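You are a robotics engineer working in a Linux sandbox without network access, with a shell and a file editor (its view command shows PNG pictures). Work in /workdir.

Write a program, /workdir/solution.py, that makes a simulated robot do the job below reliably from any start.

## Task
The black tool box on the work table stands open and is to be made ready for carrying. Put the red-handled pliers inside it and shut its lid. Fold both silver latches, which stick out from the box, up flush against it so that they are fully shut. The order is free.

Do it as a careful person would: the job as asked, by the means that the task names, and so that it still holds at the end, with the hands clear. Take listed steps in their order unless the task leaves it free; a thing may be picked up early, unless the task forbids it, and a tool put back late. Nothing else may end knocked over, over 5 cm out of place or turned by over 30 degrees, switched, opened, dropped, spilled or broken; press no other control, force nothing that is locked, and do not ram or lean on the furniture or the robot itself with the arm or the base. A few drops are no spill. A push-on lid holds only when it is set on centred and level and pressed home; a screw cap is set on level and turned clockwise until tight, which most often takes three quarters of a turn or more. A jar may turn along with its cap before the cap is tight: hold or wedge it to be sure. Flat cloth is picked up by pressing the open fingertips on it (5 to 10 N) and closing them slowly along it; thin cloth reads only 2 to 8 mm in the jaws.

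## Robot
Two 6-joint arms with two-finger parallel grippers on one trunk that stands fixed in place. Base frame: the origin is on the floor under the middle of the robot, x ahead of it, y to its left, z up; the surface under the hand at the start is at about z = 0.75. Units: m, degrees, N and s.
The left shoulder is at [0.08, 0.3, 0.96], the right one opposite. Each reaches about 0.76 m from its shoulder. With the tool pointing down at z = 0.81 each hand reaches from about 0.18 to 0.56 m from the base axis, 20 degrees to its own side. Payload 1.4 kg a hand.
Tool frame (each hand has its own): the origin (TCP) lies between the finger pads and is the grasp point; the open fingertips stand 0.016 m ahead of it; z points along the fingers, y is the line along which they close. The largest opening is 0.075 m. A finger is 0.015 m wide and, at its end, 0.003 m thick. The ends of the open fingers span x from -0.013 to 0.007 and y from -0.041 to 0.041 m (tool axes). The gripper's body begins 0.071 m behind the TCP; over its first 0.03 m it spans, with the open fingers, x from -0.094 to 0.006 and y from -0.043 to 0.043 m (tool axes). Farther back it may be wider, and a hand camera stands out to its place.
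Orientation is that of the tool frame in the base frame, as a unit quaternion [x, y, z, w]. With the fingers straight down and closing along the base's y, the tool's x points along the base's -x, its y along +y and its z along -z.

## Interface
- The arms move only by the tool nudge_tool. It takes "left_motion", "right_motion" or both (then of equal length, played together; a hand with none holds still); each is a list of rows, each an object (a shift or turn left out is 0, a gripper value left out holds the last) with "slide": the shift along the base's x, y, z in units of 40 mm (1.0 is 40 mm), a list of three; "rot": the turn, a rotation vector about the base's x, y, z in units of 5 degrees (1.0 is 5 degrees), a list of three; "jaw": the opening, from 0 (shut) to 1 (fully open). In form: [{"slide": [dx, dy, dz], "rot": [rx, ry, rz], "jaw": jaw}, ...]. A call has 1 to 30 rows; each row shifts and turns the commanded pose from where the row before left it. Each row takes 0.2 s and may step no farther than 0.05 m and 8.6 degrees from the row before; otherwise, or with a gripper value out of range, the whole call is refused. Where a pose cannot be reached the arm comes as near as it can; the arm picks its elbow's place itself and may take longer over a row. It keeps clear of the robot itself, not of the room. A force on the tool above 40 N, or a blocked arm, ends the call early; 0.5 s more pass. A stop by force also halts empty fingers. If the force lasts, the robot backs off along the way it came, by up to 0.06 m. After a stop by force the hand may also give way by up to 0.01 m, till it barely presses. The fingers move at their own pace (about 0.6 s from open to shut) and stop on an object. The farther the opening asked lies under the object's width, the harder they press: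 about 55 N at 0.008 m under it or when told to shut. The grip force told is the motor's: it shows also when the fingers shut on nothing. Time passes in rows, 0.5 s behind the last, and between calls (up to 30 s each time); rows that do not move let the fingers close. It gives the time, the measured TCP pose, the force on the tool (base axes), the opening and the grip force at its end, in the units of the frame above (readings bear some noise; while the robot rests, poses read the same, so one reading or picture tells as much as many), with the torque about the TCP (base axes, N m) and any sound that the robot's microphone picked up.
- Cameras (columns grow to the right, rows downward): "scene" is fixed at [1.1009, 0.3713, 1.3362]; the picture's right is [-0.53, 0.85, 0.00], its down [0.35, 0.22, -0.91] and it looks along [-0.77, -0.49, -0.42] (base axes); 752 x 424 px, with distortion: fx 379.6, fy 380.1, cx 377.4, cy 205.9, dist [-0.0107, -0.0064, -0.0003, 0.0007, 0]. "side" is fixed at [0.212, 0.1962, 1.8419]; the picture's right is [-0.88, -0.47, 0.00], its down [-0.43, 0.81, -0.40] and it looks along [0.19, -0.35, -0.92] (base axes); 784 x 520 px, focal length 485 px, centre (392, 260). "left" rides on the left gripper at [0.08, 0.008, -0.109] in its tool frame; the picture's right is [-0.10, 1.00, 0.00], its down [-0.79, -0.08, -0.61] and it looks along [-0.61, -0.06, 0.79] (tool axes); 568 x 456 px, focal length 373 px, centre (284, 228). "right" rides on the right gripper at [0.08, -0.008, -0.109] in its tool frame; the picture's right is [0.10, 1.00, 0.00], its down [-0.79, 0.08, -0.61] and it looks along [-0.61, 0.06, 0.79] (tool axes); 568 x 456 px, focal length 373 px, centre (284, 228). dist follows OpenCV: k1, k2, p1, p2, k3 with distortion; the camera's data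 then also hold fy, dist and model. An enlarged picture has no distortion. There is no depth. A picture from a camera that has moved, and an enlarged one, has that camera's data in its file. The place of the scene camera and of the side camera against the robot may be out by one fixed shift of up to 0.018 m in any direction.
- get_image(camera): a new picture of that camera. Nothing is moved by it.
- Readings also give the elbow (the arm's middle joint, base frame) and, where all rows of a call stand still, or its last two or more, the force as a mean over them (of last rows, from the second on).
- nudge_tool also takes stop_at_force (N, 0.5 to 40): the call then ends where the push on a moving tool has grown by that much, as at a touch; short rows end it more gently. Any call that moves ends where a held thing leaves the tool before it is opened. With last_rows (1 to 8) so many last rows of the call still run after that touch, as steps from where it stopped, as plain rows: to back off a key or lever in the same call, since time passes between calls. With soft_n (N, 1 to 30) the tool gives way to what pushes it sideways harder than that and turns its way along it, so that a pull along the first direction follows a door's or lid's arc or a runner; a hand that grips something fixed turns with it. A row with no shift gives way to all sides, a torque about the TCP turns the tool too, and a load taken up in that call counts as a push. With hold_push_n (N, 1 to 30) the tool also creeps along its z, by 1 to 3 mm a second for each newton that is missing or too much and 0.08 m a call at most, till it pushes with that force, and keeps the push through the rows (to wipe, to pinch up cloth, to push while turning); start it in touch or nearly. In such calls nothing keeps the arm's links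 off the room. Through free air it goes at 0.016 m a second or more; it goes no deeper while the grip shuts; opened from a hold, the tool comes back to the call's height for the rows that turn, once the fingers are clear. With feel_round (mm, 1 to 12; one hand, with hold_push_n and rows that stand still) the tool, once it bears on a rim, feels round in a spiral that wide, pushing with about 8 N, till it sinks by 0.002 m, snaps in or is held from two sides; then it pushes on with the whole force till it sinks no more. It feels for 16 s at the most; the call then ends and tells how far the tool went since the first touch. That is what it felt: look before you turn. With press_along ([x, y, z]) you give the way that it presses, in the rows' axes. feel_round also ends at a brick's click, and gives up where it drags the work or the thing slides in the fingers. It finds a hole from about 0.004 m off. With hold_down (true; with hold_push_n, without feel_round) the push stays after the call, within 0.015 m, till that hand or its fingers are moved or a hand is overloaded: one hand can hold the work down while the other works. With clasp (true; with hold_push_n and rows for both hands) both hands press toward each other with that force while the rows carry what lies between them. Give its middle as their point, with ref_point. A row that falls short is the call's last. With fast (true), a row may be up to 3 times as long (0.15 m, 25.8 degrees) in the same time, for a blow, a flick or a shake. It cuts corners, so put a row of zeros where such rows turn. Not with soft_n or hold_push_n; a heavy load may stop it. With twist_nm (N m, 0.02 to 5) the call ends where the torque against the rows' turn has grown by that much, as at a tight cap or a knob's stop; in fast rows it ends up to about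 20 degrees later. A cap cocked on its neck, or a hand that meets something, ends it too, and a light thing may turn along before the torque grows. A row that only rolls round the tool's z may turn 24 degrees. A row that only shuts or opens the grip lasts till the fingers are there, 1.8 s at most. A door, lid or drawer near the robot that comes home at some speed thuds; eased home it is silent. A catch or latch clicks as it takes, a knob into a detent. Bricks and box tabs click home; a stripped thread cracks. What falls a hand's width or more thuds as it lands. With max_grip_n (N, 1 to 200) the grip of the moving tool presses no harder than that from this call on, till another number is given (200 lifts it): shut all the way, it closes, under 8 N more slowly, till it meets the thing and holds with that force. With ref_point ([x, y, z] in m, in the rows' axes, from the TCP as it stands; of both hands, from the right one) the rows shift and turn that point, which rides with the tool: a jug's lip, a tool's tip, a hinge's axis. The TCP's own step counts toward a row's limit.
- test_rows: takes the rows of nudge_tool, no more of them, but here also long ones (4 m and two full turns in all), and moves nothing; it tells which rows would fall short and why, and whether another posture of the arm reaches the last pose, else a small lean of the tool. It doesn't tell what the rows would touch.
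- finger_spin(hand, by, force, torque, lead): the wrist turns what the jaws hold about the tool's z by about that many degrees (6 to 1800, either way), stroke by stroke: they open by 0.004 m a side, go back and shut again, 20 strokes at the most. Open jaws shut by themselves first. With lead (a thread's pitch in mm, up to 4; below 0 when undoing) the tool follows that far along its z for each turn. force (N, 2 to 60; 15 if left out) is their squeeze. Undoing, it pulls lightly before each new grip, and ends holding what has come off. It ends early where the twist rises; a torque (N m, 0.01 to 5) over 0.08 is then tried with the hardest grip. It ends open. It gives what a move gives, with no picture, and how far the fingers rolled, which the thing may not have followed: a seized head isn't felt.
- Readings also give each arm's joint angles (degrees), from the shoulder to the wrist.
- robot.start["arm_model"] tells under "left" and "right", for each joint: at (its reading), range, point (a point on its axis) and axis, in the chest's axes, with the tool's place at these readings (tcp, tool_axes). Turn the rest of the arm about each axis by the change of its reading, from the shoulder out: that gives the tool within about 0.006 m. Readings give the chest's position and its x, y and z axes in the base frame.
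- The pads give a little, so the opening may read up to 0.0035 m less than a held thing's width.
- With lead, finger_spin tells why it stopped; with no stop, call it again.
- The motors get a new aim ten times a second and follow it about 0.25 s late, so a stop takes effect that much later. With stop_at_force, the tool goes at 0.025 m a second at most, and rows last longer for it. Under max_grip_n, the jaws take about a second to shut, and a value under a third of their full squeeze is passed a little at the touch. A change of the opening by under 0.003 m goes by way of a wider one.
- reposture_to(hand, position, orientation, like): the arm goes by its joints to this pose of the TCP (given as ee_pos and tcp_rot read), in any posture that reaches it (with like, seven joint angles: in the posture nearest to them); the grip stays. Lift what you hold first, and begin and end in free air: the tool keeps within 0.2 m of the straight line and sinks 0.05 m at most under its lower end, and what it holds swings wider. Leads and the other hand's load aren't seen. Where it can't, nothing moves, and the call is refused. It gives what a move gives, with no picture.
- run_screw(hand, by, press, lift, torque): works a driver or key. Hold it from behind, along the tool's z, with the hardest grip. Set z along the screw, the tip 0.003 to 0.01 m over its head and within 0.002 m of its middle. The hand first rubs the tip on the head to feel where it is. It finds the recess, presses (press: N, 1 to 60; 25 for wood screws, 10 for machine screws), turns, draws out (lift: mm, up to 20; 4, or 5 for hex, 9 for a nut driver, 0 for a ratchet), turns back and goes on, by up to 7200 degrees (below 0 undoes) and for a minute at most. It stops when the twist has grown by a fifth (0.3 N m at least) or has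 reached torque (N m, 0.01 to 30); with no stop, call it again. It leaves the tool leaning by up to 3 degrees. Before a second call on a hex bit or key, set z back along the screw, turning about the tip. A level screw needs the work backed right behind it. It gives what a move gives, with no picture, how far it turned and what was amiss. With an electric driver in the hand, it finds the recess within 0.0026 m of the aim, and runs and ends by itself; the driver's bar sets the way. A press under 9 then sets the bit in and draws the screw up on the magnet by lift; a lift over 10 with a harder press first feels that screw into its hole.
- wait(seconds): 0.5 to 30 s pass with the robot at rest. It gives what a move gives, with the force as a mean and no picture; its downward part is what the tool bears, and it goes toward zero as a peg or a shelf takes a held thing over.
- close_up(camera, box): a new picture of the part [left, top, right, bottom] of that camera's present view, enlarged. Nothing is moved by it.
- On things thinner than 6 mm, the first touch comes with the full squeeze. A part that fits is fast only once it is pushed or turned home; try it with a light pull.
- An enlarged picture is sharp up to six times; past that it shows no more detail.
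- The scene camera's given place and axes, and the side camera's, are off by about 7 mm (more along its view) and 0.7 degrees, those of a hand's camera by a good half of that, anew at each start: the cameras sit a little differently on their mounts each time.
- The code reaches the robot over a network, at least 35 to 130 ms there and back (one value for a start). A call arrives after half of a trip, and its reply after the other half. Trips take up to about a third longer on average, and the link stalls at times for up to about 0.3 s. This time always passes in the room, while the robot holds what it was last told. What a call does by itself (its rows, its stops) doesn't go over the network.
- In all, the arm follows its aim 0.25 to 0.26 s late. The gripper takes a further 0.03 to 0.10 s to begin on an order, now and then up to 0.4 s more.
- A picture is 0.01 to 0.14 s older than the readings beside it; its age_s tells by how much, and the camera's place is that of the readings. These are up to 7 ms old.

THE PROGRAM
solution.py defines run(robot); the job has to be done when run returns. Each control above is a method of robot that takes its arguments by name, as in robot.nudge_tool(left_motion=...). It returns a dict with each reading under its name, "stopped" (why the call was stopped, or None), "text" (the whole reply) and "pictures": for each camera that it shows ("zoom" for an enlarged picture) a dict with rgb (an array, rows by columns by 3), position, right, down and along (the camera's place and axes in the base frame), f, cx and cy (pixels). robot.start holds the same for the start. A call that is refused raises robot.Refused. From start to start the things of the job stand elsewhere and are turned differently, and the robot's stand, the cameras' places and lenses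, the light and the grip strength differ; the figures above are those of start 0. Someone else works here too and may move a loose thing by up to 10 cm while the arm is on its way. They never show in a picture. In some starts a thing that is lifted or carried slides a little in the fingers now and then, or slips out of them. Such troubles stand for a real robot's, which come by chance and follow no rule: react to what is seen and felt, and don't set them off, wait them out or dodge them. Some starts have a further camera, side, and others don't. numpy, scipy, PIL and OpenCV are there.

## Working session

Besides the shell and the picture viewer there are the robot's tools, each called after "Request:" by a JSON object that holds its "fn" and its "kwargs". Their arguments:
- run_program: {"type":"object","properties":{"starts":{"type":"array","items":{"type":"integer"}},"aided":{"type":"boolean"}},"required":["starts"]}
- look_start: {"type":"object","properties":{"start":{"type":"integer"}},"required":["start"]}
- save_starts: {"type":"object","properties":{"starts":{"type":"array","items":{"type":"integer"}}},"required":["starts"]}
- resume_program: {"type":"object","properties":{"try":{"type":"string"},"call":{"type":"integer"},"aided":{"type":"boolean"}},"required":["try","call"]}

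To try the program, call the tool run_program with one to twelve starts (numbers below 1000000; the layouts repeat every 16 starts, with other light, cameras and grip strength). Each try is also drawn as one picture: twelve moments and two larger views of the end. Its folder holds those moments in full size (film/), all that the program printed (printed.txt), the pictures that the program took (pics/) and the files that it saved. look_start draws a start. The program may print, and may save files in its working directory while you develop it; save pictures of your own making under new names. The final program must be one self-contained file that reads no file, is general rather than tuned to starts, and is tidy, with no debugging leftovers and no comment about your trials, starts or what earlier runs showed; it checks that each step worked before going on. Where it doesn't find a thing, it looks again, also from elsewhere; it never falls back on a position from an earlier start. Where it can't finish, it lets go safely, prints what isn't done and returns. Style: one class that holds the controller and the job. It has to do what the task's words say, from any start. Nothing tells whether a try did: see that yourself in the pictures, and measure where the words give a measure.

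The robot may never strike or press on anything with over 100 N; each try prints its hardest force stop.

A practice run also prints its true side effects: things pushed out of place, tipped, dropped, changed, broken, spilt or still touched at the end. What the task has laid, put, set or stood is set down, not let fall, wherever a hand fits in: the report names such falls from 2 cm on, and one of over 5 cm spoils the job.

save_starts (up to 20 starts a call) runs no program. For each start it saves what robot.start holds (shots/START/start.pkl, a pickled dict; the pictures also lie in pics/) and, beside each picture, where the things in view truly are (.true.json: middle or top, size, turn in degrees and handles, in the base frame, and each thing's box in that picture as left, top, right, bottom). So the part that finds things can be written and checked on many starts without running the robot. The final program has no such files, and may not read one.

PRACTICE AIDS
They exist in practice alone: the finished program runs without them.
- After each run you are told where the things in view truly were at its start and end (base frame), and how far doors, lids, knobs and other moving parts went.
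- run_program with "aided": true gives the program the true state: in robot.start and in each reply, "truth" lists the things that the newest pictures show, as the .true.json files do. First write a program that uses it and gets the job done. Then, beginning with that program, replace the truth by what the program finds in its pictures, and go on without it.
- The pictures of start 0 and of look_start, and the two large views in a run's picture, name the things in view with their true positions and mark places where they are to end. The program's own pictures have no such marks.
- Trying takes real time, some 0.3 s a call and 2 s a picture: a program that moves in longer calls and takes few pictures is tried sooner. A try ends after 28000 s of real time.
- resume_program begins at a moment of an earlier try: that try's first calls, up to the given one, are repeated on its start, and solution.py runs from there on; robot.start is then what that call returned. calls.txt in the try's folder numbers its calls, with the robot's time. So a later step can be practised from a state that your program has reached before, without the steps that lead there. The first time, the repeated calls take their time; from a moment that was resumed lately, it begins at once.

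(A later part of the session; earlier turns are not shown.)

View /workdir/v/f5019.jpg

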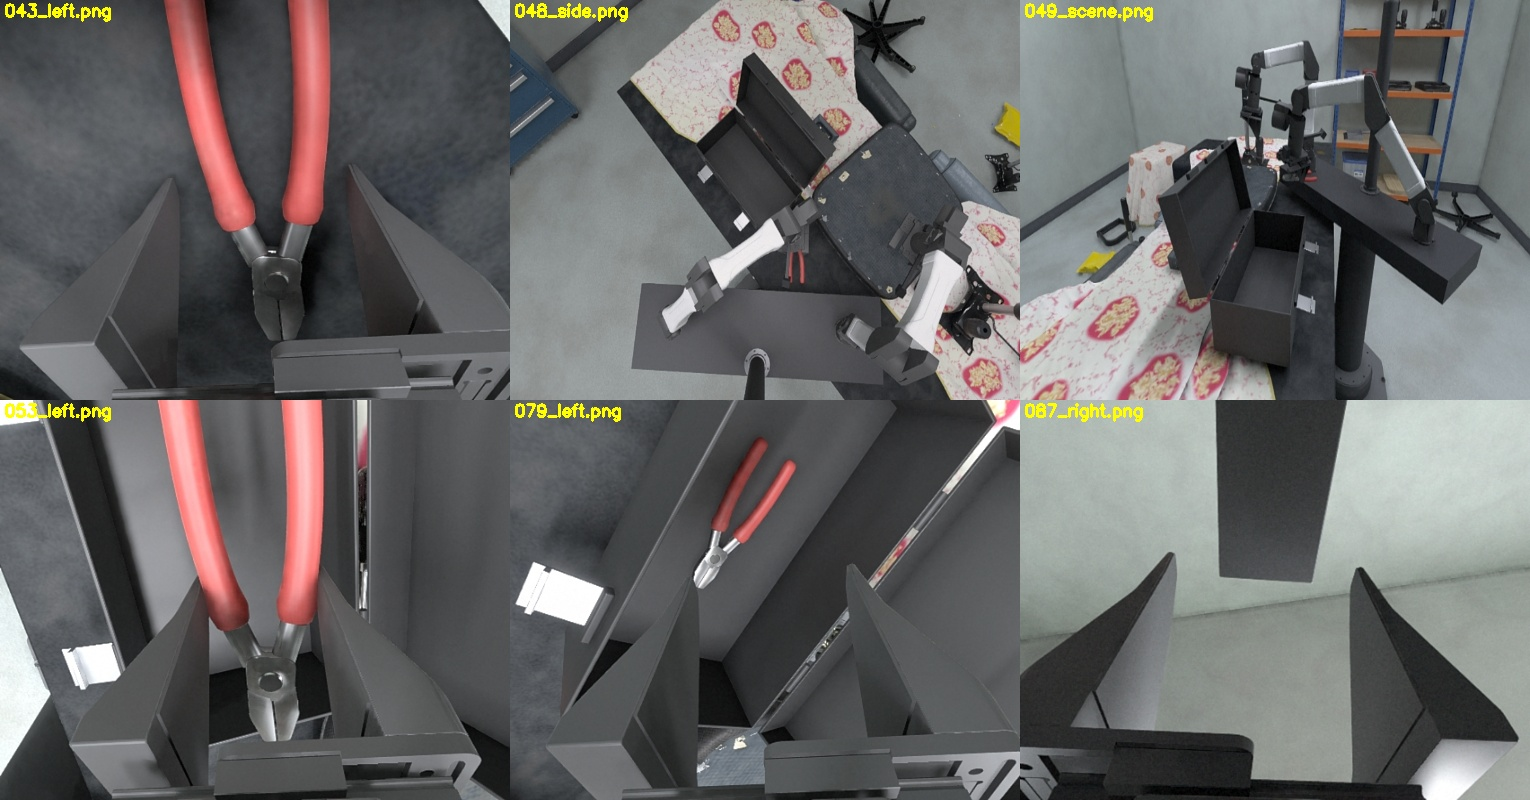

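View /workdir/v/f5008.jpg

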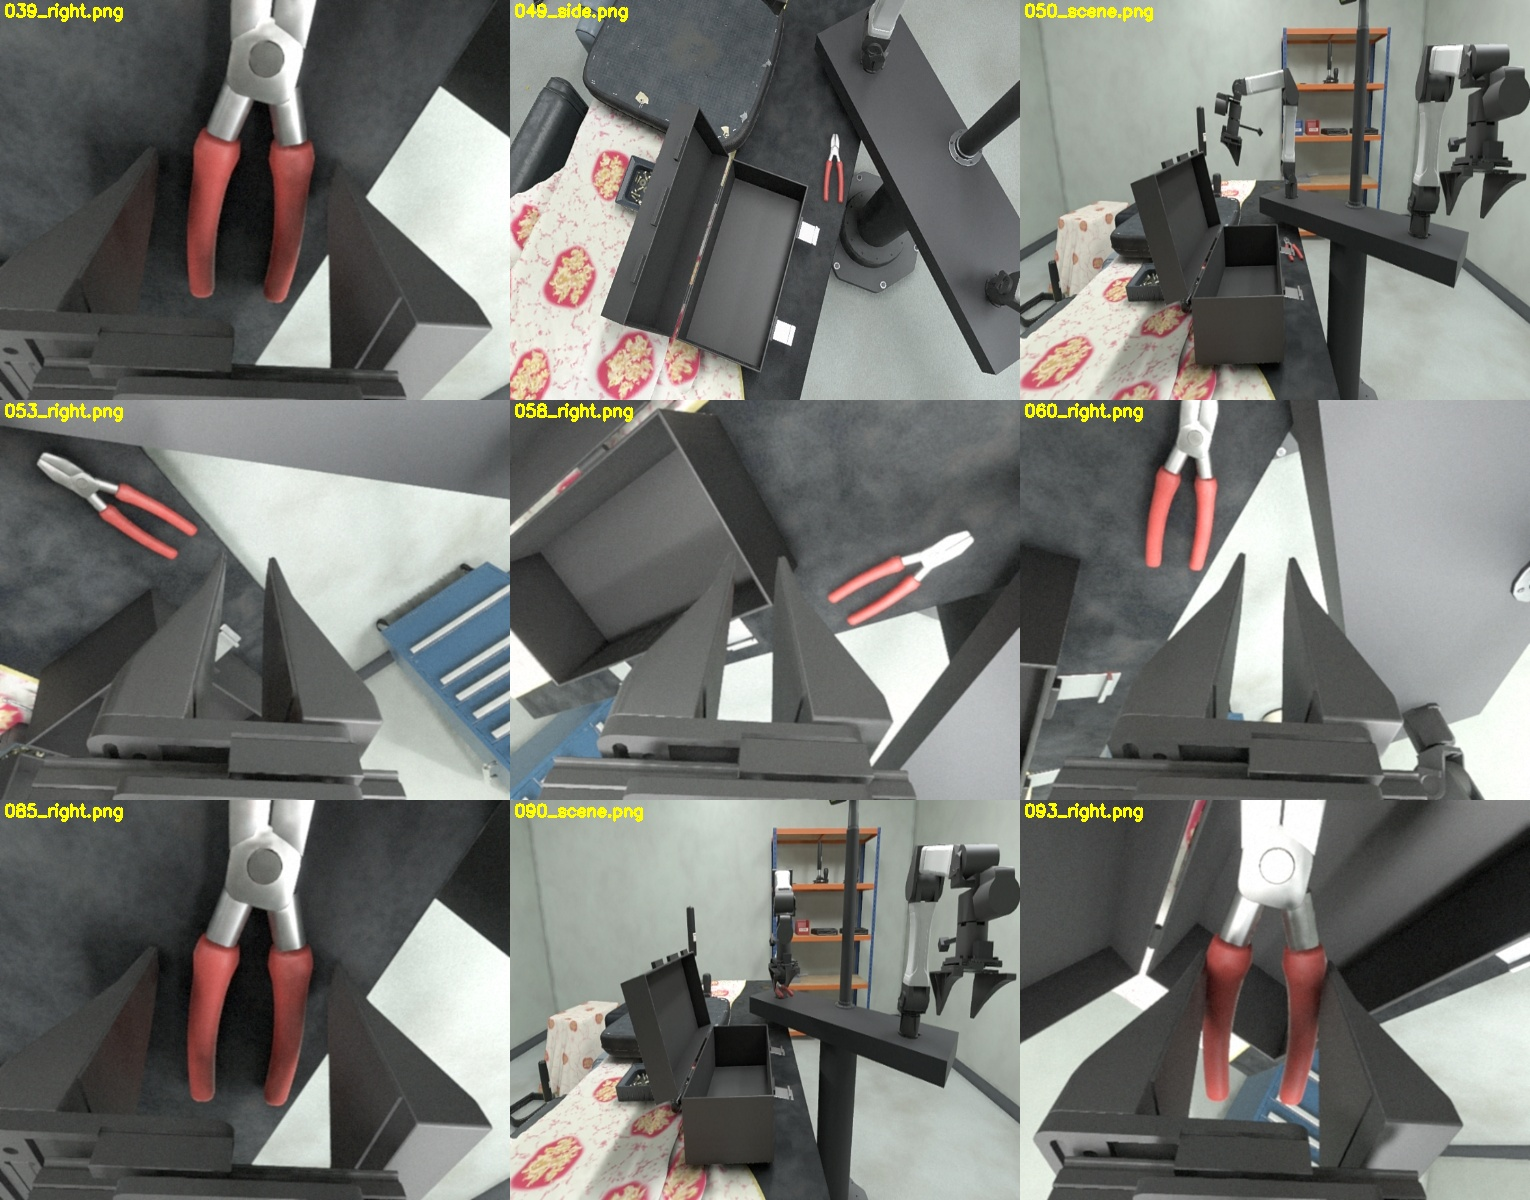

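View /workdir/v/f5009.jpg

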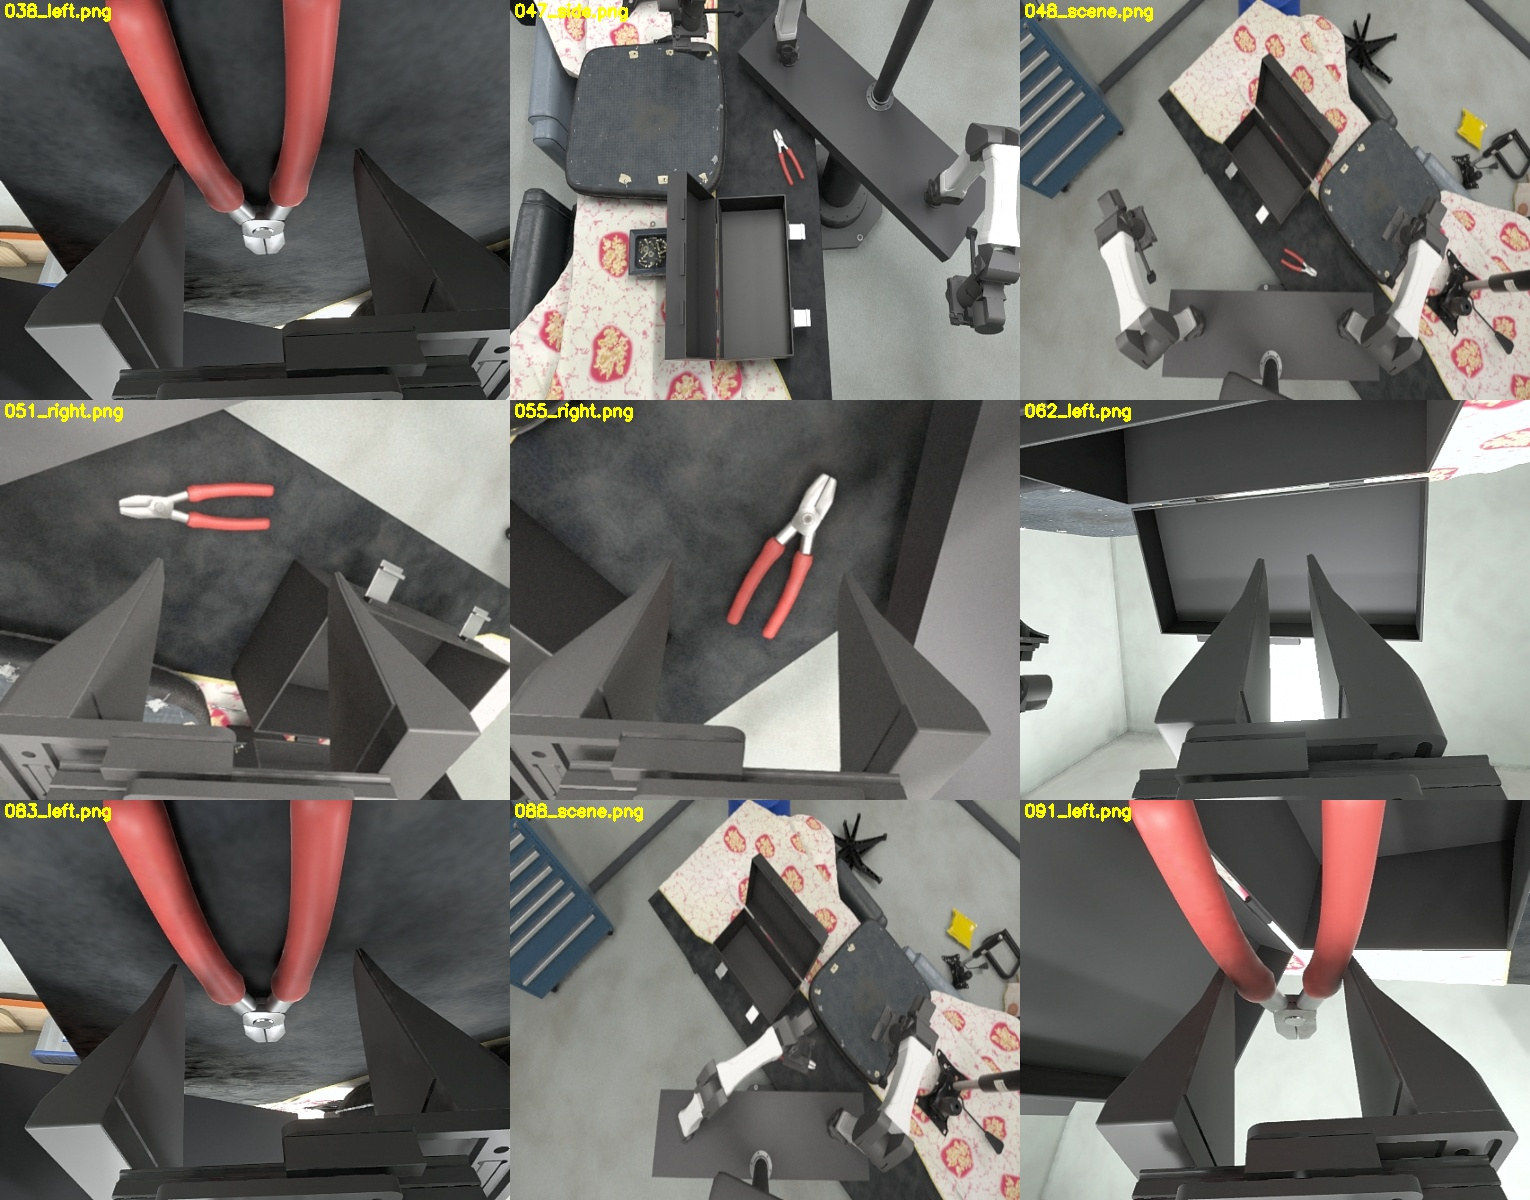

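```bash
cd /workdir; python -m py_compile solution.py && wc -l solution.py; grep -n "^import\|^from\|^class \|^def run" solution.py; grep -n -i "open(\|truth\|imwrite\|pickle\|np.load\|np.save\|debug\|trial\|start [0-9]" solution.py; grep -n "print(" solution.py; for s in 5008 5009; do echo == $s; sed -n 38,48p runs/053_start$s/calls.txt | cut -c1-260; done
```

```text
1699 solution.py
8:from collections import namedtuple
10:import cv2
11:import numpy as np
12:from numpy.linalg import inv, norm
13:from scipy.ndimage import map_coordinates
14:from scipy.optimize import minimize
15:from scipy.spatial.transform import Rotation
174:class ToolBoxPacker:
1698:def run(robot):
1666:                print(f"While drawing back: {trouble}.")
1681:                print(f"Trying again: {trouble}.")
1693:            print("Done: the pliers are in the box, and its lid and both latches are shut.")
1695:            print("Not done: " + "; ".join(lack for lack, met in done.items() if not met) + ".")
== 5008
38 97.3 s get_image
39 97.5 s get_image
40 111.4 s nudge_tool
41 111.5 s get_image
42 112.8 s get_image
43 115.4 s get_image
44 123.2 s nudge_tool
45 123.3 s get_image
46 127.4 s nudge_tool
47 127.5 s get_image
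48 144.4 s nudge_tool
== 5009
38 105.6 s get_image
39 117.9 s nudge_tool
40 118.0 s get_image
41 119.2 s get_image
42 121.8 s get_image
43 128.2 s nudge_tool
44 128.3 s get_image
45 131.8 s nudge_tool
46 131.8 s get_image
47 149.8 s nudge_tool
48 155.4 s nudge_tool
```

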